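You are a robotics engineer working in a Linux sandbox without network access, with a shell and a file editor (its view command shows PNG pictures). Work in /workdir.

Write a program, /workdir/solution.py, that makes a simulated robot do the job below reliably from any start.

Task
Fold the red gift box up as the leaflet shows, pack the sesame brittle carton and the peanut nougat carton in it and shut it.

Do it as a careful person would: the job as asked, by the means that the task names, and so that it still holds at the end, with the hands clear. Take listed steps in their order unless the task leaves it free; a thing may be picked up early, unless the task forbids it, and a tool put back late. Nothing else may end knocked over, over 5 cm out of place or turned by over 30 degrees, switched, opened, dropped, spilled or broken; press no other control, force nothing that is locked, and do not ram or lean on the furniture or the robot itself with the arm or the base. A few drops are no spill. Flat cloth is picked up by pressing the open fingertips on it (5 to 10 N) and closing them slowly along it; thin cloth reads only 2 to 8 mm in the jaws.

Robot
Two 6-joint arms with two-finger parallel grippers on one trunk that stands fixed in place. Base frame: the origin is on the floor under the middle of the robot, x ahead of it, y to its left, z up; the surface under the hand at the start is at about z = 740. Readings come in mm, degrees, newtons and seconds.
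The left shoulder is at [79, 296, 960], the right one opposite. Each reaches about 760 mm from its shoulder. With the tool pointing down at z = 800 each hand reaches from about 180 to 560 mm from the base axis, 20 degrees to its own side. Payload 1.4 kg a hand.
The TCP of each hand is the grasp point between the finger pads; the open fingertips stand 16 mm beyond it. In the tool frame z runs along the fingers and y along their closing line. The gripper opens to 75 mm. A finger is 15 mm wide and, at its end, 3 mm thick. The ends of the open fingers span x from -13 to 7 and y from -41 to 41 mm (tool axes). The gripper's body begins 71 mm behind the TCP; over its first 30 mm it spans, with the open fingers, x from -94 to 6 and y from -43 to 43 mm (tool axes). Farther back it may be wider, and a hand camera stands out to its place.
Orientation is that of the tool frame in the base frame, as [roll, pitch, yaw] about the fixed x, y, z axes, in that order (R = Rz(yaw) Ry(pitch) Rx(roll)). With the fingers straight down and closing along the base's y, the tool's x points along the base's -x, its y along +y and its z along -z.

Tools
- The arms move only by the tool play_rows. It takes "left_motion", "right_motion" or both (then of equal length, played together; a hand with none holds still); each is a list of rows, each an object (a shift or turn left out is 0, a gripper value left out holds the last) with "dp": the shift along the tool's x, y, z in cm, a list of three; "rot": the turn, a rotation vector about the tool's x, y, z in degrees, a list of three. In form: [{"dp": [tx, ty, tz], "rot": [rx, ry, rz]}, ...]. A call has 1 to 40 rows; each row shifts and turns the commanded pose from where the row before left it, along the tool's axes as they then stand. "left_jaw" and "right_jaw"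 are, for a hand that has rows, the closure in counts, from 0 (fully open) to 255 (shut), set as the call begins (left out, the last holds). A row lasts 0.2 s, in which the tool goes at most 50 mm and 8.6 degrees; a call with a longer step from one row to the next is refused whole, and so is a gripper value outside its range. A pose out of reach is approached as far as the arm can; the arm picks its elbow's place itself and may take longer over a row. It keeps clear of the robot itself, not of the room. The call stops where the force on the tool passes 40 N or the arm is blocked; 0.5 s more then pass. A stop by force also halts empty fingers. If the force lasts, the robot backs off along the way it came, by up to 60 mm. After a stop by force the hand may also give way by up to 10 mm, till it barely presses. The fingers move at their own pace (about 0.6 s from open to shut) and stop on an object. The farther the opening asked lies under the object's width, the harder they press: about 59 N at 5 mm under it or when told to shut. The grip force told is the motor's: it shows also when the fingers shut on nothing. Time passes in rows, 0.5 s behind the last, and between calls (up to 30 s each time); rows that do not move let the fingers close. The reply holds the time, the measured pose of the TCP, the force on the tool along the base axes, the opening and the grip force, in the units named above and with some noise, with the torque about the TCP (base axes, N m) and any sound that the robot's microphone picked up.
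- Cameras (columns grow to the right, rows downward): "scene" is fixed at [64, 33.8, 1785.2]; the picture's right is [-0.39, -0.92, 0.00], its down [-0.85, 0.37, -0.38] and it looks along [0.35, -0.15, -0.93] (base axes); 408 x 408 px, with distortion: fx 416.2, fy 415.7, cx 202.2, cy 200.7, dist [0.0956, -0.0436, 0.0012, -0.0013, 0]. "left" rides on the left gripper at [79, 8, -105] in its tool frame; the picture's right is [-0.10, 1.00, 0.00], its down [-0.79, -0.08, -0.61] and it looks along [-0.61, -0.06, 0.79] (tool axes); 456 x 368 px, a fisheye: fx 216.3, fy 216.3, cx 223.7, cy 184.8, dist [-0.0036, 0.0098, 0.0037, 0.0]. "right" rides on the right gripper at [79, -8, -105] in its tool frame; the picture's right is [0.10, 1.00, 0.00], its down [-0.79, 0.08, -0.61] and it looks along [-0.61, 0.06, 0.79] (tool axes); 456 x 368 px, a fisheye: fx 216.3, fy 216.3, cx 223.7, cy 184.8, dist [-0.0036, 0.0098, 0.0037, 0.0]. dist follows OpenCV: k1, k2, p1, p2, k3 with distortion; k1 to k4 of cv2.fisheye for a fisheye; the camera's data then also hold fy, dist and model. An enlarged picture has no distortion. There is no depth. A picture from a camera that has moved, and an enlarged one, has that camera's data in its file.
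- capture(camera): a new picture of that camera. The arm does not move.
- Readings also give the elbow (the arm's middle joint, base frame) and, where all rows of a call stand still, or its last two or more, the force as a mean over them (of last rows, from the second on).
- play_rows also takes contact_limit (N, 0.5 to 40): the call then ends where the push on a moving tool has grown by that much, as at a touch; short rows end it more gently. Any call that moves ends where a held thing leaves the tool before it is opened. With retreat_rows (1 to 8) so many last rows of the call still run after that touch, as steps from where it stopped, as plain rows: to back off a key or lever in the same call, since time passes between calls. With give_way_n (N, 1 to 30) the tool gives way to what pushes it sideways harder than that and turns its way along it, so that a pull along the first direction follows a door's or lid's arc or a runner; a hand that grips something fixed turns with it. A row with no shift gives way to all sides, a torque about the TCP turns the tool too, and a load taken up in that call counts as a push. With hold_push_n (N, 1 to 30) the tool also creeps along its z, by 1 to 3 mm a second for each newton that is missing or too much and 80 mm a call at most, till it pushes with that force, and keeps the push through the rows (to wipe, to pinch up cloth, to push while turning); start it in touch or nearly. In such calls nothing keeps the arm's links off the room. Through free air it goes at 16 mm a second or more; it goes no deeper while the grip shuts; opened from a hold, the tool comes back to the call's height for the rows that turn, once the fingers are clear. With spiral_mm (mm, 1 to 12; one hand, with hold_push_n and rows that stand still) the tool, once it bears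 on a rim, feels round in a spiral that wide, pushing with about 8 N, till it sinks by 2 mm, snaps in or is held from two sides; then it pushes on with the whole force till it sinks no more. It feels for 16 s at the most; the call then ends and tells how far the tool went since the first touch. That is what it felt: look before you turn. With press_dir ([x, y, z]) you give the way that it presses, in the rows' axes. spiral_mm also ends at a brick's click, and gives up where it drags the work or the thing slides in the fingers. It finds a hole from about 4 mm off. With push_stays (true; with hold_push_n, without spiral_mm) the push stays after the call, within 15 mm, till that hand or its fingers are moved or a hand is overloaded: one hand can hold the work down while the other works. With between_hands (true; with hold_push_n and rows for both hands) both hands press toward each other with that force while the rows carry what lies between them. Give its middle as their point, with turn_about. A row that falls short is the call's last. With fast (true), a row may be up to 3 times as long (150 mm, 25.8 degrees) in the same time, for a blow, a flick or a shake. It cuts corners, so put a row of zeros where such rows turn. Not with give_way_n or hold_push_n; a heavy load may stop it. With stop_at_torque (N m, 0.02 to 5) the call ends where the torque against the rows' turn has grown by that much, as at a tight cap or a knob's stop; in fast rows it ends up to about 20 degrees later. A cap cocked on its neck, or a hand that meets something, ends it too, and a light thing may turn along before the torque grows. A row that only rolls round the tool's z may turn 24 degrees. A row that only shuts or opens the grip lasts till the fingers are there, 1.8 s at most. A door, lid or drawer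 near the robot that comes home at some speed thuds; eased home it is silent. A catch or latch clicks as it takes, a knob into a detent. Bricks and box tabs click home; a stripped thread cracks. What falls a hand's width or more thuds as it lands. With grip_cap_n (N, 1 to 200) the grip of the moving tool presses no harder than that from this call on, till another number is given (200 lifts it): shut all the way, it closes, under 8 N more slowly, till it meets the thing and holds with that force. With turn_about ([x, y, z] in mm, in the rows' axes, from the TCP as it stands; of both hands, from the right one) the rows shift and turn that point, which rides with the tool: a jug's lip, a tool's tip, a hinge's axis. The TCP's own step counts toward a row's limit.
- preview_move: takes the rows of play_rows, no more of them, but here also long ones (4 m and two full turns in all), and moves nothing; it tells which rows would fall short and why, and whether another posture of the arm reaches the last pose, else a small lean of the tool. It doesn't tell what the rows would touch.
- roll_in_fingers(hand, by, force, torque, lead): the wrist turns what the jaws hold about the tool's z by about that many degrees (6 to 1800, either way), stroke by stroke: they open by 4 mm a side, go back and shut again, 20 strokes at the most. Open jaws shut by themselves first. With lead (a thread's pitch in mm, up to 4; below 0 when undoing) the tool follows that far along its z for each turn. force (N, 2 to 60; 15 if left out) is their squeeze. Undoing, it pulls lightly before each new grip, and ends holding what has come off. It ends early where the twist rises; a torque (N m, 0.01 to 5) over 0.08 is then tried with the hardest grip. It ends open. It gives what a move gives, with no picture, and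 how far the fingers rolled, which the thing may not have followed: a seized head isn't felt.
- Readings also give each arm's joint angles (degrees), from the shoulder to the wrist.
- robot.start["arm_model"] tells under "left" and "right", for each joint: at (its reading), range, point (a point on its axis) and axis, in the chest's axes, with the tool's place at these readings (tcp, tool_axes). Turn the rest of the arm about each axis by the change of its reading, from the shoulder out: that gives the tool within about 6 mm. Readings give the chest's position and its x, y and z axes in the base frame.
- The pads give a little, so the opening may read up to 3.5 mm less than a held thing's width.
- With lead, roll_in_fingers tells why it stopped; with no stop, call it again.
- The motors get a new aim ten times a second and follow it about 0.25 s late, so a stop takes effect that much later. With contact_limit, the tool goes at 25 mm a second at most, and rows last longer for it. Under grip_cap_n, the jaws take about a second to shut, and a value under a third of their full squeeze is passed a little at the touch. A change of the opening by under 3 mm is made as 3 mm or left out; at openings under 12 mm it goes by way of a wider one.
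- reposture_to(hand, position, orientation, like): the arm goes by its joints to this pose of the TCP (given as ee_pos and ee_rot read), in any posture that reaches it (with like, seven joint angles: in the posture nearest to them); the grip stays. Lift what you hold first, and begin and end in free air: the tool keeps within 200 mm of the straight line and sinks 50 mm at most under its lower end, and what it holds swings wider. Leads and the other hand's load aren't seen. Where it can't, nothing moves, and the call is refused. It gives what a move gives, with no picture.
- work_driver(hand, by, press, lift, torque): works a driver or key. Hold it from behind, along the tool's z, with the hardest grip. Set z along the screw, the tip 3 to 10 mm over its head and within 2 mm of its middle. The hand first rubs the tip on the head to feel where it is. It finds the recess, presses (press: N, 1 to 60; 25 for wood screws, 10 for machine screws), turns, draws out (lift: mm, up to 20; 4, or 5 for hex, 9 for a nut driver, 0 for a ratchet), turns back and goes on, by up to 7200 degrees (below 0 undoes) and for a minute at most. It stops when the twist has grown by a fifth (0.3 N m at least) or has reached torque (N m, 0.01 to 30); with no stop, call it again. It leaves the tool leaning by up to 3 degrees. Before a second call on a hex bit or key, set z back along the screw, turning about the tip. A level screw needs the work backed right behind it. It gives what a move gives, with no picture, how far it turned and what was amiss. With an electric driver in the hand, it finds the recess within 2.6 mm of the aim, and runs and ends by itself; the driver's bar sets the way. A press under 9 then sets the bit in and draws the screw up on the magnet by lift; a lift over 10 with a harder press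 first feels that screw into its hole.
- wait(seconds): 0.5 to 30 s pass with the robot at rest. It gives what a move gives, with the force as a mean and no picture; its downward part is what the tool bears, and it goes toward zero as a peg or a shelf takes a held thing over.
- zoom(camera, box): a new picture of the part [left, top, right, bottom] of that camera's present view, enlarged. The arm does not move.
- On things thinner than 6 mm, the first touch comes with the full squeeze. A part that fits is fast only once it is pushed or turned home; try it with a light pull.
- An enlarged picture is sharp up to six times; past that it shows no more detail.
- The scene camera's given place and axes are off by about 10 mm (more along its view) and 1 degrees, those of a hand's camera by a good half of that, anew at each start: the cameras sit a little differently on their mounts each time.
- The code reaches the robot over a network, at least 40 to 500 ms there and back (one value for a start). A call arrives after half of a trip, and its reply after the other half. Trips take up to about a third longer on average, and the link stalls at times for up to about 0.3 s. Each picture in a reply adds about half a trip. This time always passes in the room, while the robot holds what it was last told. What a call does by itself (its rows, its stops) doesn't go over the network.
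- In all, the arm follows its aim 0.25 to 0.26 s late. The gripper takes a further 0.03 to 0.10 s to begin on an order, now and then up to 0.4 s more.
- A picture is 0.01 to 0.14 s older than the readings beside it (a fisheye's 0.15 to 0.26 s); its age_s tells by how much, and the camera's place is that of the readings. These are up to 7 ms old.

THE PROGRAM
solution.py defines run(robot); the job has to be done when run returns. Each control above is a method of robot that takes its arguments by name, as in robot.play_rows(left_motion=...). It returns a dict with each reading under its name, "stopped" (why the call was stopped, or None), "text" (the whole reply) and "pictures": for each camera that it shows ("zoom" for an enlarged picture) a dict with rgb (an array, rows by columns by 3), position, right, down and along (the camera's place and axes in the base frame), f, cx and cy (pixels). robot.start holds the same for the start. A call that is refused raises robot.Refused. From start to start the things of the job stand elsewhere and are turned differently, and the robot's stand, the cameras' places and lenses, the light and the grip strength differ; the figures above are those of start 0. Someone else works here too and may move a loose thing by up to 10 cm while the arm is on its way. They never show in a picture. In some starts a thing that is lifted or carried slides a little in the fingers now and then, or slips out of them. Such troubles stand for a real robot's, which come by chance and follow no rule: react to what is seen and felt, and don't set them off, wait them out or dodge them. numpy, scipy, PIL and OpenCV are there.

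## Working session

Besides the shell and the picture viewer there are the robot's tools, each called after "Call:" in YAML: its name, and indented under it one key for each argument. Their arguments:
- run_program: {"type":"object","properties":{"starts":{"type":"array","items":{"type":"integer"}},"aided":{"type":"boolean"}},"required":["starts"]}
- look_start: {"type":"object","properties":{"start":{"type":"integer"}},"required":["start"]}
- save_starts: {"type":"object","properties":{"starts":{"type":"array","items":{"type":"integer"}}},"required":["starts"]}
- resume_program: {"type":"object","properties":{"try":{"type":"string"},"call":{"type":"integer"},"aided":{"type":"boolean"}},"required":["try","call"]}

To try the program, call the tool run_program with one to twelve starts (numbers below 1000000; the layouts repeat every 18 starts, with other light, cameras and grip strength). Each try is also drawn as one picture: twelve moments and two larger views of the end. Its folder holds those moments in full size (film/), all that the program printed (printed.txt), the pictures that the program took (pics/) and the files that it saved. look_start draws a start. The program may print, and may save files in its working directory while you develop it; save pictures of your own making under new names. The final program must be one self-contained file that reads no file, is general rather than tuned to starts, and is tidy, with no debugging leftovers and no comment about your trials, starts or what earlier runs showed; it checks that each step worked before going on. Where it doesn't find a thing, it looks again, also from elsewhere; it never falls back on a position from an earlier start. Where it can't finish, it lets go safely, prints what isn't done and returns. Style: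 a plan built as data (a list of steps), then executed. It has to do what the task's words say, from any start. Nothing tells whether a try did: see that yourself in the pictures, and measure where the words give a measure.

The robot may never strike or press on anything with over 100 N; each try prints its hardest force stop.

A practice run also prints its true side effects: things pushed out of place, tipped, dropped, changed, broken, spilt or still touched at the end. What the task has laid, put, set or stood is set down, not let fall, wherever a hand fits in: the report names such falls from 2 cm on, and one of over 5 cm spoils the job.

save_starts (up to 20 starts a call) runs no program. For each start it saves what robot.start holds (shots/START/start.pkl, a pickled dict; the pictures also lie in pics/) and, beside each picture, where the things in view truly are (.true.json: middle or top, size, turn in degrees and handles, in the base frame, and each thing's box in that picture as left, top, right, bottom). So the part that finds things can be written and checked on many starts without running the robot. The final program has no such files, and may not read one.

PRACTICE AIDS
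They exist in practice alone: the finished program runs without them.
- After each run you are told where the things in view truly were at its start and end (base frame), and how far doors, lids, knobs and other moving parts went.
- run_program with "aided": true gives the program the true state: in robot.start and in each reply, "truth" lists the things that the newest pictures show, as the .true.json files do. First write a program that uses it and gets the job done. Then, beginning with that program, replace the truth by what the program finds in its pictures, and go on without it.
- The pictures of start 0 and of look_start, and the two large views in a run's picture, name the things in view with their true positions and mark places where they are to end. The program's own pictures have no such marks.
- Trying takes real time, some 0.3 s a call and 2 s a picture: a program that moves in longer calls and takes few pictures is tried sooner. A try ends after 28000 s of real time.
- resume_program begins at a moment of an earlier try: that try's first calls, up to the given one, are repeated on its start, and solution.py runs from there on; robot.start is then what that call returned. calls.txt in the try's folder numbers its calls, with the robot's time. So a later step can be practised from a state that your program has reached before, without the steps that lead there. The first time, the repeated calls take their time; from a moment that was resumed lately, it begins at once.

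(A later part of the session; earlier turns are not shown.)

```bash
cd /workdir && cat src/a_head.py src/f_rig.py src/h_pose.py
```

```text
"""Folds the red gift box from its flat blank, packs the two cartons and shuts the lid.

Lengths are in mm and angles in degrees. The box frame has its origin in the middle of the box's floor,
on the table, with y toward the lid and z up.
"""
from collections import namedtuple
from functools import cached_property, partial

import cv2
import numpy as np
from scipy.spatial.transform import Rotation

HANDS = ('left', 'right')
TABLE = 740.0
UP = np.array([0.0, 0.0, 1.0])


class Setback(Exception):
    """Something did not go as planned; the step may be tried again."""


def vec(*parts):
    return np.hstack(parts).astype(float)


def unit(v):
    return v / (np.linalg.norm(v, axis=-1, keepdims=True) + 1e-12)


def turn(axis, degrees):
    x, y, z = axis
    k = np.array([[0, -z, y], [z, 0, -x], [-y, x, 0]])
    a = np.radians(degrees)
    return np.eye(3) + np.sin(a) * k + (1 - np.cos(a)) * k @ k


def matrix(rotvec):
    return turn(unit(np.asarray(rotvec, float)), np.linalg.norm(rotvec))


def rotvec(rot):
    return np.degrees(Rotation.from_matrix(rot).as_rotvec())


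def wrap(angle, period=360):
    return (angle + period / 2) % period - period / 2


def cos(degrees):
    return np.cos(np.radians(degrees))


def sin(degrees):
    return np.sin(np.radians(degrees))


def tool(heading, lean_x=0.0, lean_y=0.0):
    """Fingers down with the camera toward heading, then the wrist leaned toward x and y."""
    return matrix([-lean_y, lean_x, 0]) @ turn(UP, heading) @ np.diag([1.0, -1.0, -1.0])


# ---------------------------------------------------------------- moving and looking

FINGER_END = np.array([6.0, 2.0, 15.5])      # as the hand's camera sees it; y counts from the finger's inner face


def aim(at, heading, lean=(0, 0), force=(0, 0, 0), point=TIP):
    """A waypoint: the tool's point is at this place and pushes with this force, the tool standing as tool() says."""
    return vec(at, heading, lean, force, point)


def aim_axes(at, rot, force=(0, 0, 0), point=TIP):
    """Like aim, for a tool whose axes are given."""
    back = -rot[:, 2]
    lean = unit(back[:2]) * np.degrees(np.arccos(np.clip(back[2], -1, 1)))
    upright = matrix([lean[1], -lean[0], 0]) @ rot
    return aim(at, np.degrees(np.arctan2(upright[1, 0], upright[0, 0])), lean, force, point)


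def lowest(heading, lean=(0, 0), opening=0.0):
    """The point of the fingers' ends that comes down on the table first."""
    down = np.clip(-tool(heading, *lean)[2] * 20, -1, 1)
    return TIP + [5 * down[0], (2 + opening / 2) * down[1], 0]


def shifted(waypoint, x=0.0, y=0.0, z=0.0):
    return waypoint + vec(x, y, z, np.zeros(9))


def pushing(waypoint, force):
    return vec(waypoint[:6], force, waypoint[9:])


def backed_off(waypoint, mm):
    """The waypoint drawn back along the fingers, with no push."""
    return pushing(shifted(waypoint, *-mm * tool(*waypoint[3:6])[:, 2]), np.zeros(3))


def in_room(hand, waypoint, frame):
    """A waypoint written for the right hand in a frame [x, y, yaw] on the table; the left takes its mirror image."""
    if hand == 'left':
        waypoint = waypoint * [-1, 1, 1, -1, -1, 1, -1, 1, 1, 1, -1, 1] + 180 * np.eye(12)[3]
    spin = turn(UP, frame[2])
    at, heading, lean, force, point = np.split(waypoint, [3, 4, 6, 9])
    return aim(spin @ at + vec(frame[:2], TABLE), heading + frame[2], spin[:2, :2] @ lean, spin @ force, point)


class Rig:
    """The robot, moved along waypoints of its fingertips' true places."""

    def __init__(self, robot):
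        self.robot, self.reading = robot, robot.start
        chest, axes = np.array(self.reading['chest position']), self.reading['chest axes']
        self.arms = {hand: Arm(self.reading['arm_model'][hand], chest, axes) for hand in HANDS}
        self.belief = Belief(self.arms)
        self.sent, self.planned, self.force, self.lead, self.mount = {}, {}, {}, {}, {}
        for hand in HANDS:
            self.take_over(hand)
            view, (p, rot) = View(self.reading['pictures'][hand]), self.sent[hand]
            self.mount[hand] = (view.place - p) @ rot, rot.T @ view.rot

    def call(self, control, **arguments):
        reply = getattr(self.robot, control)(**arguments)
        if 'clock' in reply:
            self.reading = reply
        return reply

    def joints(self, hand):
        return np.array(self.reading[hand + '_joint angles'])[Arm.JOINTS]

    def take_over(self, hand):
        """Goes on from where the hand is read to be."""
        rot = Rotation.from_euler('xyz', self.reading[hand + '_ee_rot'], degrees=True).as_matrix()
        self.sent[hand] = np.array(self.reading[hand + '_ee_pos'], float), rot
        self.planned[hand], self.force[hand], self.lead[hand] = self.joints(hand), np.zeros(3), np.zeros(6)

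    def start_afresh(self, stopped):
        """After a call that fell short: makes the robot's aim and ours the same again."""
        for hand in HANDS:
            if not stopped:
                try:
                    self.call('reposture_to', hand=hand, position=self.reading[hand + '_ee_pos'],
                              orientation=self.reading[hand + '_ee_rot'], like=self.reading[hand + '_joint angles'])
                except self.robot.Refused:
                    pass
            self.take_over(hand)

    def opening(self, hand):
        return self.reading[hand + '_opening']

    def felt(self, hand, point=TIP):
        """Where a point of the tool truly is in the box frame, mirrored for the left hand as its waypoints are."""
        side = 1 if hand == 'right' else -1
        p, rot, _, _ = self.arms[hand].true_chain(self.joints(hand), self.lead[hand])
        return self.belief.to_box(p + rot @ (point * [1, side, 1])) * [side, 1, 1]

    def natural(self, hand, at):
        """The heading at which this hand's wrist is not rolled."""
        x, y = self.arms[hand].points[0][:2] - at[:2]
        return np.degrees(np.arctan2(y, x)) % 360

    def present(self, hand, point=TIP):
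        """The waypoint, in the room, that the hand was last sent to."""
        p, rot, _, _ = self.arms[hand].true_chain(self.planned[hand])
        return aim_axes(p + rot @ point, rot, self.force[hand], point)

    def posture(self, hand, waypoint, near=None):
        near = vec(30, 30, 90, 50, 90, 0) if near is None else near
        return self.arms[hand].solve(waypoint[:3], tool(*waypoint[3:6]), waypoint[9:], near)

    def reaches(self, hand, waypoints):
        postures = (self.posture(hand, waypoint) for waypoint in waypoints)
        return all(q is not None and self.arms[hand].room(q) > 4 for q in postures)

    def row(self, hand, waypoint):
        """The row that brings the hand to a waypoint, allowing for its soft and sticking joints."""
        arm = self.arms[hand]
        q = self.posture(hand, waypoint, self.planned[hand])
        if q is None:
            raise Setback(f'the {hand} hand cannot reach {np.round(waypoint[:6])}')
        self.lead[hand] = np.clip(self.lead[hand] + (q - self.planned[hand]) / 0.1, -1, 1)
        self.planned[hand], self.force[hand] = q, waypoint[6:9]
        p, rot, points, axes = arm.chain(q)
        torque = np.cross(axes, p + rot @ waypoint[9:] - points) @ waypoint[6:9]
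        q = q + torque / STIFFNESS + (STICTION + BACKLASH) * self.lead[hand]
        p, rot, _, _ = arm.chain(np.clip(q, *arm.limits.T))
        (last_p, last_rot), self.sent[hand] = self.sent[hand], (p, rot)
        return {'dp': ((p - last_p) @ last_rot / 10).tolist(), 'rot': rotvec(last_rot.T @ rot).tolist()}

    def move(self, paths, speed=120, rest=0, jaws=None, **options):
        """Moves each hand of paths through its waypoints (in the room), the hands keeping step."""
        plans = {hand: [self.present(hand, path[0][9:])] + [w.copy() for w in path] for hand, path in paths.items()}
        stages = max(map(len, plans.values()))
        for hand, plan in plans.items():
            plan += [plan[-1]] * (stages - len(plan))
            for w in plan:
                w[3] = self.natural(hand, w) + wrap(w[3] - self.natural(hand, w))
        kept = [dict(d) for d in (self.sent, self.planned, self.force, self.lead)]
        rows = {hand: [] for hand in plans}
        try:
            for k in range(1, stages):
                changes = [np.split(plan[k] - plan[k - 1], [3, 6, 9]) for plan in plans.values()]
                count = max(max(np.linalg.norm(shift) * 5 / speed, 1,
                                np.linalg.norm(spin) / min(5, speed / 8) + np.linalg.norm(force) / 2)
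                            for shift, spin, force, _ in changes)
                for t in np.linspace(0, 1, int(np.ceil(count)) + 1)[1:]:
                    for hand, plan in plans.items():
                        rows[hand].append(self.row(hand, plan[k - 1] + t * (plan[k] - plan[k - 1])))
        except Setback:
            self.sent, self.planned, self.force, self.lead = kept
            raise
        for hand, opening in (jaws or {}).items():
            options[hand + '_jaw'] = int(round(255 * (1 - opening / 75)))
        total = len(next(iter(rows.values()))) + rest
        for first in range(0, total, 40):
            motions = {hand + '_motion': (r + [{}] * rest)[first:first + 40] for hand, r in rows.items()}
            try:
                reply = self.call('play_rows', **motions, **options)
            except self.robot.Refused as refusal:
                self.start_afresh(False)
                raise Setback(f'a move was refused ({refusal})')
            if reply['stopped'] or 'out of reach' in reply['text']:
                self.start_afresh(bool(reply['stopped']))
                raise Setback(f'a move fell short ({reply["stopped"] or "out of reach"})')

    def go(self, paths, frame=None, **options):
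        """Like move, with waypoints as in_room takes them; the frame is the box's unless given."""
        frame = self.belief.pose if frame is None else frame
        self.move({hand: [in_room(hand, w, frame) for w in path] for hand, path in paths.items()}, **options)

    def jaws(self, openings, **options):
        self.move({hand: [self.present(hand)] for hand in openings}, jaws=openings, rest=4, **options)

    def shot(self, camera, box=None):
        """A new picture, or an enlarged part of one, with what is needed to place its camera."""
        if box is None:
            shot = View(self.call('capture', camera=camera)['pictures'][camera])
        else:
            shot = View(self.call('zoom', camera=camera, box=[int(v) for v in box])['pictures']['zoom'])
        shot.camera, shot.mount = camera, self.mount[camera]
        shot.q, shot.lead = self.joints(camera), self.lead[camera]
        shot.play = 0.5 + 0.15 * np.linalg.norm(self.force[camera])
        return shot

    def learn_fingers(self, hand, whole):
        """Finds the ends of the open fingers in their camera; returns how many it found."""
        found = 0
        for side in (-1, 1):
            point = (FINGER_END + [0, self.opening(hand) / 2, 0]) * [1, side, 1]
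            middle = whole.lens(self.belief.finger_ray(whole, point))
            close = self.shot(hand, vec(middle - [38, 34], middle + [38, 34]))
            ends = [close.lens(self.belief.finger_ray(close, point + [ahead, 0, 0])) for ahead in (0, 1)]
            pixel = finger_end(close, unit(ends[1] - ends[0]))
            if pixel is not None and np.linalg.norm(pixel - ends[0]) < close.focal[0] / 7:
                self.belief.learn_finger(close, point, pixel)
                found += 1
        return found


# ---------------------------------------------------------------- where the hands go
# All in the box frame and written for the right hand; the left hand takes the mirror image.

WATCH = aim((150, -40, 150), -20, (35, -12))
OTHER_WATCH = aim((170, -70, 190), -60, (10, -15))
SURVEY = [aim((200, -40, 210), -90), aim((190, 10, 190), -65, (10, -18))]
CLOSE_VIEWS = [aim((40, -40, 150), -70), aim((60, -60, 110), -10, (20, 0)),
               aim((10, -50, 110), -120, (5, -20)), aim((30, 0, 100), -50, (25, -20))]
ASIDE = aim((260, -50, 190), -70, (10, -5))

FINGER_BACK = ring(np.array([(6.5, -62), (6.5, 16), (-4, 16), (-14, 2), (-30, -18), (-48, -34), (-65, -43), (-90, -50)]), 2)
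FINGER_THICKNESS = np.interp(-FINGER_BACK[:, 1], [-16, 0, 15, 35, 55, 70], [3, 5.5, 8, 15, 23, 24])


def folded(**angles):
    """The blank with these creases, on both sides alike, at these angles and the others flat."""
    return Shape([angles.get(fold.split(' ', 1)[-1].replace(' ', '_'), 0) for fold in FOLDS])


def keyed(keys, at):
    """The row of a table at this value of its first column."""
    keys = np.array(keys, float)
    return np.array([np.interp(at, keys[:, 0], column) for column in keys.T[1:]])


def touching(shape, name, waypoint, opening=0.0, sides=(-1, 1)):
    """The waypoint, shifted square to a panel till the fingers just touch the panel's outer face."""
    fingers = np.vstack([np.c_[FINGER_BACK[:, 0], side * (opening / 2 + thick), FINGER_BACK[:, 1]]
                         for side in sides for thick in (0 * FINGER_THICKNESS, FINGER_THICKNESS)])
    i = NAMES.index(name)
    points = ((fingers - waypoint[9:]) @ tool(*waypoint[3:6]).T + waypoint[:3] - shape.shift[i]) @ shape.rot[i]
    over = within(OUTLINES[i], points[:, :2])
    return shifted(waypoint, *-shape.normal(name) * points[over, 2].max()) if over.any() else waypoint


def pinching(shape, name, at, bearing, force=(0, 0, 0), point=TIP):
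    """The fingers either side of a panel at a point of it, coming from this bearing on the flat blank."""
    rot = shape.rot[NAMES.index(name)] @ turn(UP, bearing) @ np.array([[0, 0, -1], [-1, 0, 0], [0, 1, 0]])
    return aim_axes(shape.place(name, (*at, CARD / 2)), rot, force, point)


def pinning(at, heading, lean):
    """Both open fingertips on the flat card, the hand leaning toward its camera."""
    lean = lean * vec(cos(heading), sin(heading))
    return aim(vec(at, 1), heading, lean, point=lowest(heading, lean))


ON_BACK_WALL = pinning((5, 60), 0, 28)
ON_LID = pinning((45, 165), -35, 25)
ON_SIDE_WALL = pinning((178, -5), 0, 32)


def lid_lift(back, lid, wing, force=0.0):
    """The pinch on the wing by which the lid and the back wall are raised; it swivels as they rise."""
    shape = folded(back=back, lid=lid, wing=wing)
    bearing = np.interp(back, [0, 15, 30, 45, 60, 75], [-15, -12, 0, 15, 32, 48])
    return pinching(shape, 'right wing', (98, 166), bearing, force * shape.normal('back'), vec(0, 0, 8))


def front_push(angle):
    shape = folded(front=angle)
    return aim(shape.place('front', (30, -99.5, -2)), 0, (10, -25), np.interp(angle, [30, 100], [1, 3]) * shape.normal('front'))


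EAR_WAYS = {   # the ear's angle, the hand's heading and lean, and the angle to which the ear's wall gives
    'front': [(-10, -120, 30, 0, 88), (45, -105, 33, -8, 90), (90, -55, 33, -16, 87), (125, -28, 20, -8, 82),
              (160, -20, 5, -2, 78)],
    'back': [(-15, -108, 50, -24, 88), (55, -106, 48, -27, 88), (95, -88, 34, -37, 86), (125, -88, 10, -42, 80),
             (165, -88, -2, -42, 77)]}


def ear_push(wall, angle):
    heading, lean_x, lean_y, upright = keyed(EAR_WAYS[wall], angle)
    shape, name = folded(**{wall: upright, wall + '_ear': angle}), f'right {wall} ear'
    way = 1 if wall == 'front' else -1
    force = np.interp(angle, [0, 90], [0.3, 1.2]) * vec(-sin(angle), way * cos(angle), 0)
    return touching(shape, name, aim(shape.place(name, (114.5, -way * 73.5, -4)), heading, (lean_x, lean_y), force))


def ear_pinch(back, ear, force=(0, 0, 0)):
    return pinching(folded(back=back, back_ear=ear), 'right back ear', (106, 86.5), 55, force)


def wall_pinch(y=-53.8, z=37.0, tilt=0.0):
    """The pinch on the front wall; tilt lifts the box's far side."""
    rot, pivot = turn((0, 1, 0), tilt), vec(78, 0, 0)
    return aim_axes(pivot + rot @ (vec(46, y, z) - pivot) + UP * tilt / 4, rot @ tool(0, 29, 0))


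def side_push(outer, rest, force):
    """The shut fingers under the side wall; rest is the bend of its other two creases together."""
    shape = folded(outer=outer, top=rest / 2, inner=rest / 2)
    lean = keyed([(8, 47, -18), (45, 40, -18), (90, 20, -20)], outer)
    start = aim(shape.place('right inner', (178, -18, -4)), -90, lean, force * shape.normal('right inner'))
    return touching(shape, 'right inner', start)


def side_roll(angle, outer=90.0, force=0.0):
    """The inner one of the open fingers behind the inner wall, which stands at this angle to the floor."""
    shape = folded(outer=outer, top=(angle - outer) / 2, inner=(angle - outer) / 2)
    lean = np.interp(angle, [45, 90, 150, 180, 220, 270], [30, 25, 20, 15, 11, 0]), -20
    start = aim(shape.place('right inner', (181, -20, -3)), -90, lean, force * shape.normal('right inner'), TIP + [0, 26.5, 0])
    return touching(shape, 'right inner', start, 50, (1,))


def side_squeeze(x=75.6, z=16.0, force=0.0):
    """The fingers astride the doubled side wall."""
    return aim((x, -20, z), -90, (0, -20), (0, 0, -force))


def wing_pinch(lid, wing, force=0.0):
    return pinching(folded(back=89.5, lid=lid, wing=wing), 'right wing', (101, 178), 24, (0, 0, -force))


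def tuck_pinch(lid, tuck, force=0.0):
    return pinching(folded(back=89.5, lid=lid, tuck=tuck), 'tuck', (42, 244), 25, (0, 0, -force))


def lid_corner(lid, out=0.0, off=0.0, up=0.0, force=(0, 0, 0)):
    """One finger behind the lid and the other, 50 mm ahead of it, on the wing."""
    shape = folded(back=89.5, lid=lid)
    rot = turn((1, 0, 0), np.interp(lid, [-15, 10, 50], [12, 15, 40])) @ tool(-135, 20, 20)
    start = aim_axes(shape.place('lid', (68.5, 175.6, 33)), rot, force, vec(6, -25, 16))
    return shifted(touching(shape, 'lid', start, 50, (1,)), *vec(out, 0, 0) + shape.rot[NAMES.index('lid')] @ vec(0, up, -off))


def ridge_span(tuck):
    """The opening of fingers that hold lid and tuck 32 mm either side of their crease."""
    return 64 * cos(tuck / 2) + CARD * sin(tuck / 2)


def ridge_grip(lid, tuck, lean=None, force=0.0):
    """The fingers astride the crease between lid and tuck."""
    rot = turn((1, 0, 0), lid + tuck / 2 - 90 if lean is None else lean) @ tool(0, 8, 0)
    at = folded(back=89.5, lid=lid, tuck=tuck).place('tuck', (25, 248.4, 0))
    return aim_axes(at, rot, (0, 0, -force), vec(5, ridge_span(tuck) / 2, 16))


def lid_press(lid, opening, force=0.0):
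    """The rear one of the open fingers on the lid."""
    at = folded(back=89.5, lid=lid).place('lid', (15, 184.4, 0))
    return aim(at, 0, (8, 0), (0, 0, -force), vec(5, -opening / 2, 16))
```

```bash
cd /workdir && cat src/i_bench.py src/y_plan.py src/z_run.py
```

```text
# ---------------------------------------------------------------- looking, carrying and shifting

HELD = TIP - [0, 0, 2]      # the point of the tool that is in the middle of a carton
HAND_ROOM = [np.array([(x, y0, 0), (x, y1, 0), (-x, y1, 0), (-x, y0, 0)])
             for x, y0, y1 in ((265, -60, 40), (175, -135, 112))] + [
             np.array([(0, 100, 0), (230, 100, 0), (230, 230, 0), (0, 230, 0)])]


def other(hand):
    return HANDS[hand == 'left']


class Bench:
    """The table with the box and the cartons on it, as the hands see and shift them."""

    def __init__(self, robot):
        self.rig = Rig(robot)
        self.belief, self.go = self.rig.belief, self.rig.go
        self.table = None
        self.cartons = {}           # name: pose and size, of those that have been found
        self.carried = None         # the hand that holds a carton and where it took it
        self.loose = []             # creases that the step under way may have left at any angle
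        self.moved = 0.0            # how far the box was from where the last look expected it
        self.belief.mean[Belief.BOX] = 350, 0, -90

    def angle(self, fold):
        return self.belief.angle(fold)

    def stand(self):
        """A frame at the box, as far as both hands can comfortably follow it."""
        x, y, yaw = self.belief.pose
        return vec(np.clip(x, 280, 420), np.clip(y, -70, 50), np.clip(wrap(yaw + 90), -12, 12) - 90)

    # ------------------------------------------------------------ looking

    def views(self, poses):
        """A shot from each of these poses with each hand."""
        shots = []
        for pose in poses:
            self.go({hand: [pose] for hand in HANDS}, self.stand(), jaws=dict.fromkeys(HANDS, 75), rest=2)
            shots += [self.rig.shot(hand) for hand in HANDS]
        return shots

    def survey(self):
        """Finds the flat blank, maps the table and finds the cartons."""
        shots = self.views(SURVEY)
        for shot in shots[-2:]:
            self.rig.learn_fingers(shot.camera, shot)
        self.belief.put_in_room(shots)
        self.belief.mean[Belief.BOX] = seek_box(shots, self.belief.shape, (400, -70), 160, range(0, 360, 15))
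        self.belief.loosen(15)
        if np.median([self.belief.fit(shot) for shot in shots]) < 0.6:
            raise Setback('the blank was not found')
        shots += self.learn_arms()
        self.belief.put_in_room(shots)
        self.table = Table(shots)
        for name in CARTONS:
            self.find_carton(name, shots)
            pose, size = self.cartons[name]
            self.table.free |= self.table.layer(placed(cuboid(size + [36, 36, 0]), pose))

    def learn_arms(self):
        """Shows the flat blank to each hand from several sides, which tells how its arm truly stands."""
        shots, frame = [], self.stand()
        for hand in HANDS:
            self.go({other(hand): [ASIDE]}, frame, jaws={other(hand): 75})
            for pose in CLOSE_VIEWS:
                self.go({hand: [pose]}, frame, rest=1)
                shots += self.look([hand], drift=0.2)
            self.rig.learn_fingers(hand, shots[-1])
        self.watch()
        return shots

    def watch(self, hands=HANDS):
        self.go({hand: [WATCH] for hand in hands}, self.stand(), jaws=dict.fromkeys(hands, 75), rest=2)

    def look(self, hands=HANDS, drift=2.0, expect=None):
        """Learns how the box stands from new pictures; expect has the likely angles of creases just bent.

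        If the box is not about where it should be, it is sought, and a Setback tells that it has moved.
        """
        belief = self.belief
        for fold, angle in (expect or {}).items():
            belief.assume(fold, angle, 10)
        shots = [self.rig.shot(hand) for hand in hands]
        before = belief.pose
        if match_box(belief, shots, drift) < 0.6:
            belief.put_in_room(shots)
            belief.mean[Belief.BOX] = seek_box(shots, belief.shape, before, 110, before[2] + np.arange(-45, 46, 15))
            if match_box(belief, shots, 10) < 0.6:
                belief.mean[Belief.BOX] = before
                raise Setback('the box does not look as it should')
        self.moved = np.abs(belief.pose - before).max()
        return shots

    def check_unmoved(self, hand):
        """A last look before the hand touches the box."""
        self.look([hand], drift=4)
        if self.moved > 20:
            raise Setback('the box has moved')

    def find_box(self):
        """Looks at the box anew, trusting little of what was believed, and from elsewhere if need be."""
        for pose in (WATCH, OTHER_WATCH, *SURVEY):
            self.go({hand: [pose] for hand in HANDS}, self.stand(), jaws=dict.fromkeys(HANDS, 75), rest=2)
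            try:
                return self.look(drift=10, expect={fold: self.angle(fold) for fold in self.loose})
            except Setback:
                continue
        raise Setback('the box was not found')

    def find_carton(self, name, shots=()):
        """Finds a carton in these shots, or else in new ones from above."""
        self.cartons.pop(name, None)
        for poses in ((), SURVEY, (ASIDE, OTHER_WATCH)):
            shots = self.views(poses) if poses else shots
            self.belief.put_in_room(shots)
            found = seek_carton(shots, name, self.table)
            if found:
                self.cartons[name] = found
                return
        raise Setback(f'the {name} carton was not found')

    def in_box(self, name):
        if name not in self.cartons or self.angle('left inner') < 80:
            return False
        x, y, _ = self.belief.to_box(vec(self.cartons[name][0][:2], TABLE))
        return abs(x) < 35 and abs(y) < 42

    # ------------------------------------------------------------ letting go

    def withdraw(self):
        """Sets down what is carried, lets go of the card and takes both hands up."""
        rig = self.rig
        if self.carried and rig.opening(self.carried[0]) > 10:
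            hand, taken = self.carried
            self.attempt(rig.move, {hand: [shifted(taken, z=90), shifted(taken, z=12)]})
            self.attempt(rig.move, {hand: [taken]}, speed=20)
        self.carried = None
        low = {hand: rig.present(hand) for hand in HANDS if rig.present(hand)[2] < TABLE + 145}
        if low:
            self.attempt(rig.move, {hand: [backed_off(w, 0)] for hand, w in low.items()}, rest=3, grip_cap_n=200,
                         jaws={hand: min(75, rig.opening(hand) + 20) for hand in low})
        for hand, waypoint in low.items():
            away = backed_off(waypoint, 50)
            self.attempt(rig.move, {hand: [away]}, speed=50)
            self.attempt(rig.move, {hand: [shifted(rig.present(hand), z=max(0, TABLE + 160 - rig.present(hand)[2]))]})

    @staticmethod
    def attempt(move, *arguments, **options):
        """Makes a move that may well fall short."""
        try:
            move(*arguments, **options)
        except Setback as setback:
            print('while letting go:', setback)

    # ------------------------------------------------------------ the cartons

    def grasp(self, hand, pose, height, lean):
        """The waypoint, in the room, of a hand that has a carton by its long sides, leaning toward its camera."""
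        easiest = self.rig.natural(hand, pose) + (-10 if hand == 'left' else 10)
        heading = easiest + wrap(pose[2] - easiest, 180)
        return aim(vec(pose[:2], TABLE + height), heading, lean * vec(cos(heading), sin(heading)), point=HELD)

    def way_to_take(self, name):
        """A hand that reaches the carton, and how far it has to lean."""
        pose = self.cartons[name][0]
        for hand in HANDS if pose[1] > -60 else HANDS[::-1]:
            for lean in (14, 26, 2, 36):
                if self.rig.reaches(hand, [self.grasp(hand, pose, height, lean) for height in (9, 110)]):
                    return hand, lean
        raise Setback(f'the {name} carton is out of reach')

    def take(self, name):
        """Comes down on a carton, looking as it goes, and lifts it a little; returns the hand and its lean."""
        rig, height = self.rig, 110
        hand, lean = self.way_to_take(name)
        self.go({other(hand): [ASIDE]}, self.stand())
        self.go({hand: [shifted(ASIDE, x=-30, z=-40)]}, self.stand())
        for _ in range(5):
            before = self.cartons.pop(name)[0]
            rig.move({hand: [self.grasp(hand, before, height, lean)]}, jaws={hand: 62}, rest=2, grip_cap_n=20)
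            shots = [rig.shot(hand)]
            self.belief.put_in_room(shots)
            found = seek_carton(shots, name, self.table)
            if not found:
                raise Setback(f'the {name} carton is not where it was')
            pose, size = self.cartons[name] = found
            near = np.linalg.norm(pose[:2] - before[:2]) < 12 and abs(wrap(pose[2] - before[2], 180)) < 10
            if near and height < 110:
                break
            height = 50 if near else 110
        else:
            raise Setback(f'the {name} carton does not lie still')
        taken = self.grasp(hand, pose, 9, lean)
        rig.move({hand: [shifted(taken, z=28)]})
        rig.move({hand: [taken]}, speed=40, rest=1)
        del self.cartons[name]
        rig.jaws({hand: 0}, grip_cap_n=20)
        if not size[1] - 6 < rig.opening(hand) < size[1] + 3:
            raise Setback(f'the fingers missed the {name} carton')
        self.carried = hand, taken
        self.carry(name, size, [shifted(taken, z=32)])
        return hand, lean, size

    def carry(self, name, size, path, **options):
        hand = self.carried[0]
        self.rig.move({hand: path}, **options)
        if self.rig.opening(hand) < size[1] - 6:
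            raise Setback(f'the {name} carton has slipped out')

    def set_down(self, name, size, down, away):
        """Lowers the carried carton to a waypoint, lets go, leaves by a path and sees where it lies."""
        hand = self.carried[0]
        self.carry(name, size, [shifted(down, z=8)], speed=60)
        self.carry(name, size, [pushing(down, (0, 0, 0.5))], speed=20, rest=1)
        self.carried = None
        self.rig.move({hand: [down]}, jaws={hand: size[1] + 8}, rest=3)
        self.rig.move({hand: away}, speed=80, rest=1)
        self.rig.jaws({hand: 75})
        self.find_carton(name, [self.rig.shot(hand)])

    def in_the_way(self, name, needed):
        pose, size = self.cartons[name]
        return not self.in_box(name) and (self.table.layer(placed(cuboid(size), pose)) & needed).any()

    def parking_place(self, name, needed, wanted):
        """A free place for a carton, off the cells that are needed and, if there is one, off those wanted too."""
        table = self.table
        hand, lean = self.way_to_take(name)
        things = 1 - table.free | table.layer([points for key, (pose, size) in self.cartons.items() if key != name
                                               for points in placed(cuboid(size), pose)])
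        cells = np.argwhere(table.free)[::1]
        places = table.CORNER + table.CELL * cells[(cells % 2 == 0).all(1)]
        poses = np.vstack([np.c_[places, np.full(len(places), yaw)] for yaw in (0, 30, 60, 90, 120, 150)])
        outline = np.array([(x, y) for x in np.linspace(-56, 56, 9) for y in (-20, 0, 20)])
        along = np.c_[cos(poses[:, 2]), sin(poses[:, 2])]
        points = poses[:, None, :2] + outline[:, :1] * along[:, None] + outline[:, 1:] * along[:, None, ::-1] * [-1, 1]
        margin = table.read(table.clearance(things), points) - 8 - 14 * (np.abs(outline[:, 0]) < 30)
        distance = np.linalg.norm(poses[:, :2] - self.cartons[name][0][:2], axis=1)
        for taken in (needed | wanted, needed):
            room = np.minimum(margin, table.read(table.clearance(taken), points) - 8).min(1)
            merit = np.minimum(room, 12) - distance / 40
            for i in sorted(np.flatnonzero(room >= 0), key=lambda i: -merit[i])[:300]:
                if self.rig.reaches(hand, [self.grasp(hand, poses[i], height, lean) for height in (9, 110)]):
                    return poses[i]
        raise Setback(f'there is no room for the {name} carton')

    def clear(self, needed, wanted):
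        """Puts aside each carton that lies on the cells that are needed."""
        for name in CARTONS:
            if name not in self.cartons:
                self.find_carton(name)
            if self.in_the_way(name, needed):
                pose = self.parking_place(name, needed, wanted)
                hand, lean, size = self.take(name)
                down = self.grasp(hand, pose, 9, lean)
                self.carry(name, size, [shifted(down, z=32)])
                self.set_down(name, size, down, [shifted(down, z=100)])
                self.go({hand: [shifted(ASIDE, x=-30, z=-40)]}, self.stand())
                self.watch()

    # ------------------------------------------------------------ the box's place

    def work_place(self):
        """The pose at which both hands get at the box best, as far as the table has room for it."""
        nearest = self.table.front + (125 if self.angle('front') < 15 else 70)
        farthest = self.table.back - (200 if all(map(self.in_box, CARTONS)) else 285)
        return vec(max(nearest, min(350, farthest)), 0, -90)

    def route(self):
        """Poses by which the box gets to the work place: to its depth and square first, then sideways."""
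        pose, goal = self.belief.pose, self.work_place()
        swing = wrap(goal[2] - pose[2])
        strokes = int(np.ceil(abs(swing) / 45)) * (abs(swing) > 12)
        turns = [vec(goal[0], pose[1], pose[2] + swing * k / strokes) for k in range(1, strokes + 1)]
        return [pose] + turns + [vec(goal[:2], pose[2] + swing)]

    def in_place(self, mm, degrees):
        off = self.belief.pose - self.work_place()
        return np.abs(off[:2]).max() < mm and abs(wrap(off[2])) < degrees

    def work_room(self, pose):
        """The cells that the box and the hands need for the folding, with the box at this pose."""
        lid_flat = self.angle('back') < 45
        return self.table.layer(placed(self.belief.shape.rings() + HAND_ROOM[:2 + lid_flat], pose))

    def arrange(self, mm=22, degrees=6):
        """Brings the box to the work place, if it is farther off than this, and clears the room round it."""
        for _ in range(8):
            if self.in_place(mm, degrees):
                room = self.work_room(self.belief.pose)
                return self.clear(room, room)
            route, rings = self.route(), self.belief.shape.rings()
            poses = [pose for a, b in zip(route, route[1:]) for pose in np.linspace(a, b, 12)]
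            swept = self.table.layer([points for pose in poses for points in placed(rings, pose)])
            self.clear(cv2.dilate(swept, np.ones((3, 3))), self.work_room(route[-1]))
            self.look(drift=4)
            if self.moved < 10:
                (self.drag if self.angle('left outer') + self.angle('right outer') < 15 else self.pull)(route[1])
                self.belief.mean[Belief.BOX] = route[1]
                self.watch()
                self.look(drift=10)
                mm, degrees = min(mm, 10), min(degrees, 3)
        raise Setback('the box did not come to its place')

    def drag(self, goal, press=3.5):
        """Slides the blank to a pose under the fingertips of both hands."""
        rig, start = self.rig, self.belief.pose
        swing, square = goal[2] - start[2], abs(wrap(start[2] + 90)) < 25 and abs(wrap(goal[2] + 90)) < 25
        across = 165 * vec(-cos(start[2]), -sin(start[2]), 0) if square else turn(UP, -swing / 2) @ vec(0, 92, 0)
        shares = np.linspace(0, 1, int(abs(swing) / 8) + 3)
        touch, slide = {}, {}
        for hand, side in zip(HANDS, (1, -1)):
            track = [vec((start + t * (goal - start))[:2], TABLE + 0.6) + turn(UP, swing * t) @ across * side for t in shares]
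            touch[hand] = []
            for at in track:
                stretch = np.linalg.norm((at - rig.arms[hand].points[0])[:2])
                lean = -np.interp(stretch, [460, 660], [5, 30]), 20 * side
                touch[hand].append(aim(at, 180, lean, point=lowest(180, lean)))
            ways = np.diff(track, axis=0)
            ways /= np.maximum(np.linalg.norm(ways, axis=1, keepdims=True), 3)
            slide[hand] = [pushing(w, 0.55 * (press + 1) * way - press * UP) for w, way in zip(touch[hand][1:], ways)]
        rig.move({hand: [shifted(touch[hand][0], z=100), shifted(touch[hand][0], z=45)] for hand in HANDS}, rest=2)
        self.look(drift=4)
        if self.moved > 12:
            raise Setback('the box has moved')
        rig.move({hand: [shifted(touch[hand][0], z=9)] for hand in HANDS}, jaws=dict.fromkeys(HANDS, 0), grip_cap_n=200)
        rig.move({hand: [touch[hand][0], pushing(touch[hand][0], -press * UP)] for hand in HANDS}, speed=20)
        rig.move({hand: slide[hand] + [pushing(touch[hand][-1], -press * UP)] for hand in HANDS}, speed=50)
        rig.move({hand: [shifted(touch[hand][-1], z=z) for z in (10, 100)] for hand in HANDS})

    def pinch(self, poses, cap=200, **options):
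        """Shuts the fingers of each hand at its waypoint and feels that they have card between them."""
        self.go({hand: [pose] for hand, pose in poses.items()}, jaws=dict.fromkeys(poses, 0), rest=5, grip_cap_n=cap, **options)
        for hand in poses:
            if not 0.5 < self.rig.opening(hand) < 5:
                raise Setback(f'the {hand} fingers missed the card')

    def pinch_front_wall(self, hand):
        """Takes the front wall between the fingers, which also sets it upright."""
        y = -53.5 - 40 * cos(self.angle('front'))
        self.go({hand: [wall_pinch(y, 100)]}, jaws={hand: 40})
        self.go({hand: [wall_pinch(y)]}, speed=80)
        self.pinch({hand: wall_pinch()}, speed=25)

    def free_front_wall(self, hand):
        self.go({hand: [wall_pinch()]}, jaws={hand: 40}, rest=2)
        self.go({hand: [wall_pinch(z=105)]})
        self.watch([hand])

    def pull(self, goal):
        """Moves the half-folded box to a pose by its front wall."""
        hand = 'right' if self.belief.pose[1] < 40 else 'left'
        self.pinch_front_wall(hand)
        self.go({hand: [pushing(wall_pinch(z=39), 0.3 * UP)]}, goal, speed=40)
        self.belief.mean[Belief.BOX] = goal
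        self.free_front_wall(hand)


# ---------------------------------------------------------------- the plan

Step = namedtuple('Step', 'name action creases check')
TRIES = 4


def bent(*limits):
    """A check that each of these creases, given with its least angle, is bent at least so far."""
    return lambda job: all(job.angle(fold) >= least for fold, least in limits)


def make_plan():
    """The steps in their order: what each is called, what it does, the creases it moves and its check."""
    plan = [Step('find the blank and the cartons', Job.survey, [], lambda job: len(job.cartons) == len(CARTONS)),
            Step('lay the blank square before the robot', Job.lay_out, [], lambda job: job.laid_out),
            Step('lift the front wall', Job.lift_front_wall, ['front'], bent(('front', 21))),
            Step('lift a wing', Job.lift_wing, ['right wing'], bent(('right wing', 4))),
            Step('raise the back wall', Job.raise_back_wall, ['back', 'lid', 'right wing'], bent(('back', 78))),
            Step('raise the front wall', Job.raise_front_wall, ['front'], bent(('front', 78)))]
    plan += [Step(f'fold the {side} {wall} ear in', partial(Job.fold_ear, hand=side, wall=wall),
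                  [f'{side} {wall} ear', wall], bent((f'{side} {wall} ear', 72)))
             for side in ('right', 'left') for wall in ('back', 'front')]
    plan += [Step('set the back wall upright', Job.straighten_back_wall, ['back'], bent(('back', 82)))]
    plan += [Step(f'raise the {side} side wall', partial(Job.raise_side_wall, side=side),
                  [side + ' outer', 'front'], bent((side + ' outer', 30))) for side in ('right', 'left')]
    plan += [Step(f'roll the {side} inner wall in', partial(Job.roll_inner_wall, side=side),
                  [side + ' outer', side + ' top', side + ' inner'], partial(Job.stands_locked, side=side))
             for side in ('left', 'right')]
    plan += [Step(f'pack the {name} carton', partial(Job.pack, name=name), [], partial(Job.in_box, name=name))
             for name in CARTONS]
    lid = ['lid', 'tuck', 'left wing', 'right wing']
    plan += [Step('fold the wings', Job.fold_wings, lid, bent(('left wing', 42), ('right wing', 42))),
             Step('fold the tuck', Job.fold_tuck, lid, bent(('tuck', 50))),
             Step('lead the wings into the box', Job.enter_wings, lid, bent(('lid', 22), ('left wing', 75), ('right wing', 75))),
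             Step('shut the lid', Job.shut_lid, lid, bent(('lid', 84)))]
    return plan


def carry_out(job, step):
    """Does a step till its check is met; returns whether it is."""
    job.loose, sure = step.creases, True
    for tries_left in range(TRIES, -1, -1):
        try:
            if job.table and not sure:
                job.find_box()
            sure = False
            if step.check(job) or not tries_left:
                break
            if job.laid_out:
                job.arrange(*((12, 3.5) if 'tuck' in step.creases else (22, 6)))
            expected = step.action(job)
            job.watch()
            job.look(drift=4, expect=expected)
            sure = True
        except Setback as setback:
            print(f'{step.name}: {setback}')
            job.withdraw()
    return step.check(job)


def run(robot):
    job, plan = Job(robot), make_plan()
    for number, step in enumerate(plan):
        if not carry_out(job, step):
            job.withdraw()
            print('Not done:', '; '.join(step.name for step in plan[number:]))
            return
    print('The box is folded, packed and shut.')
```

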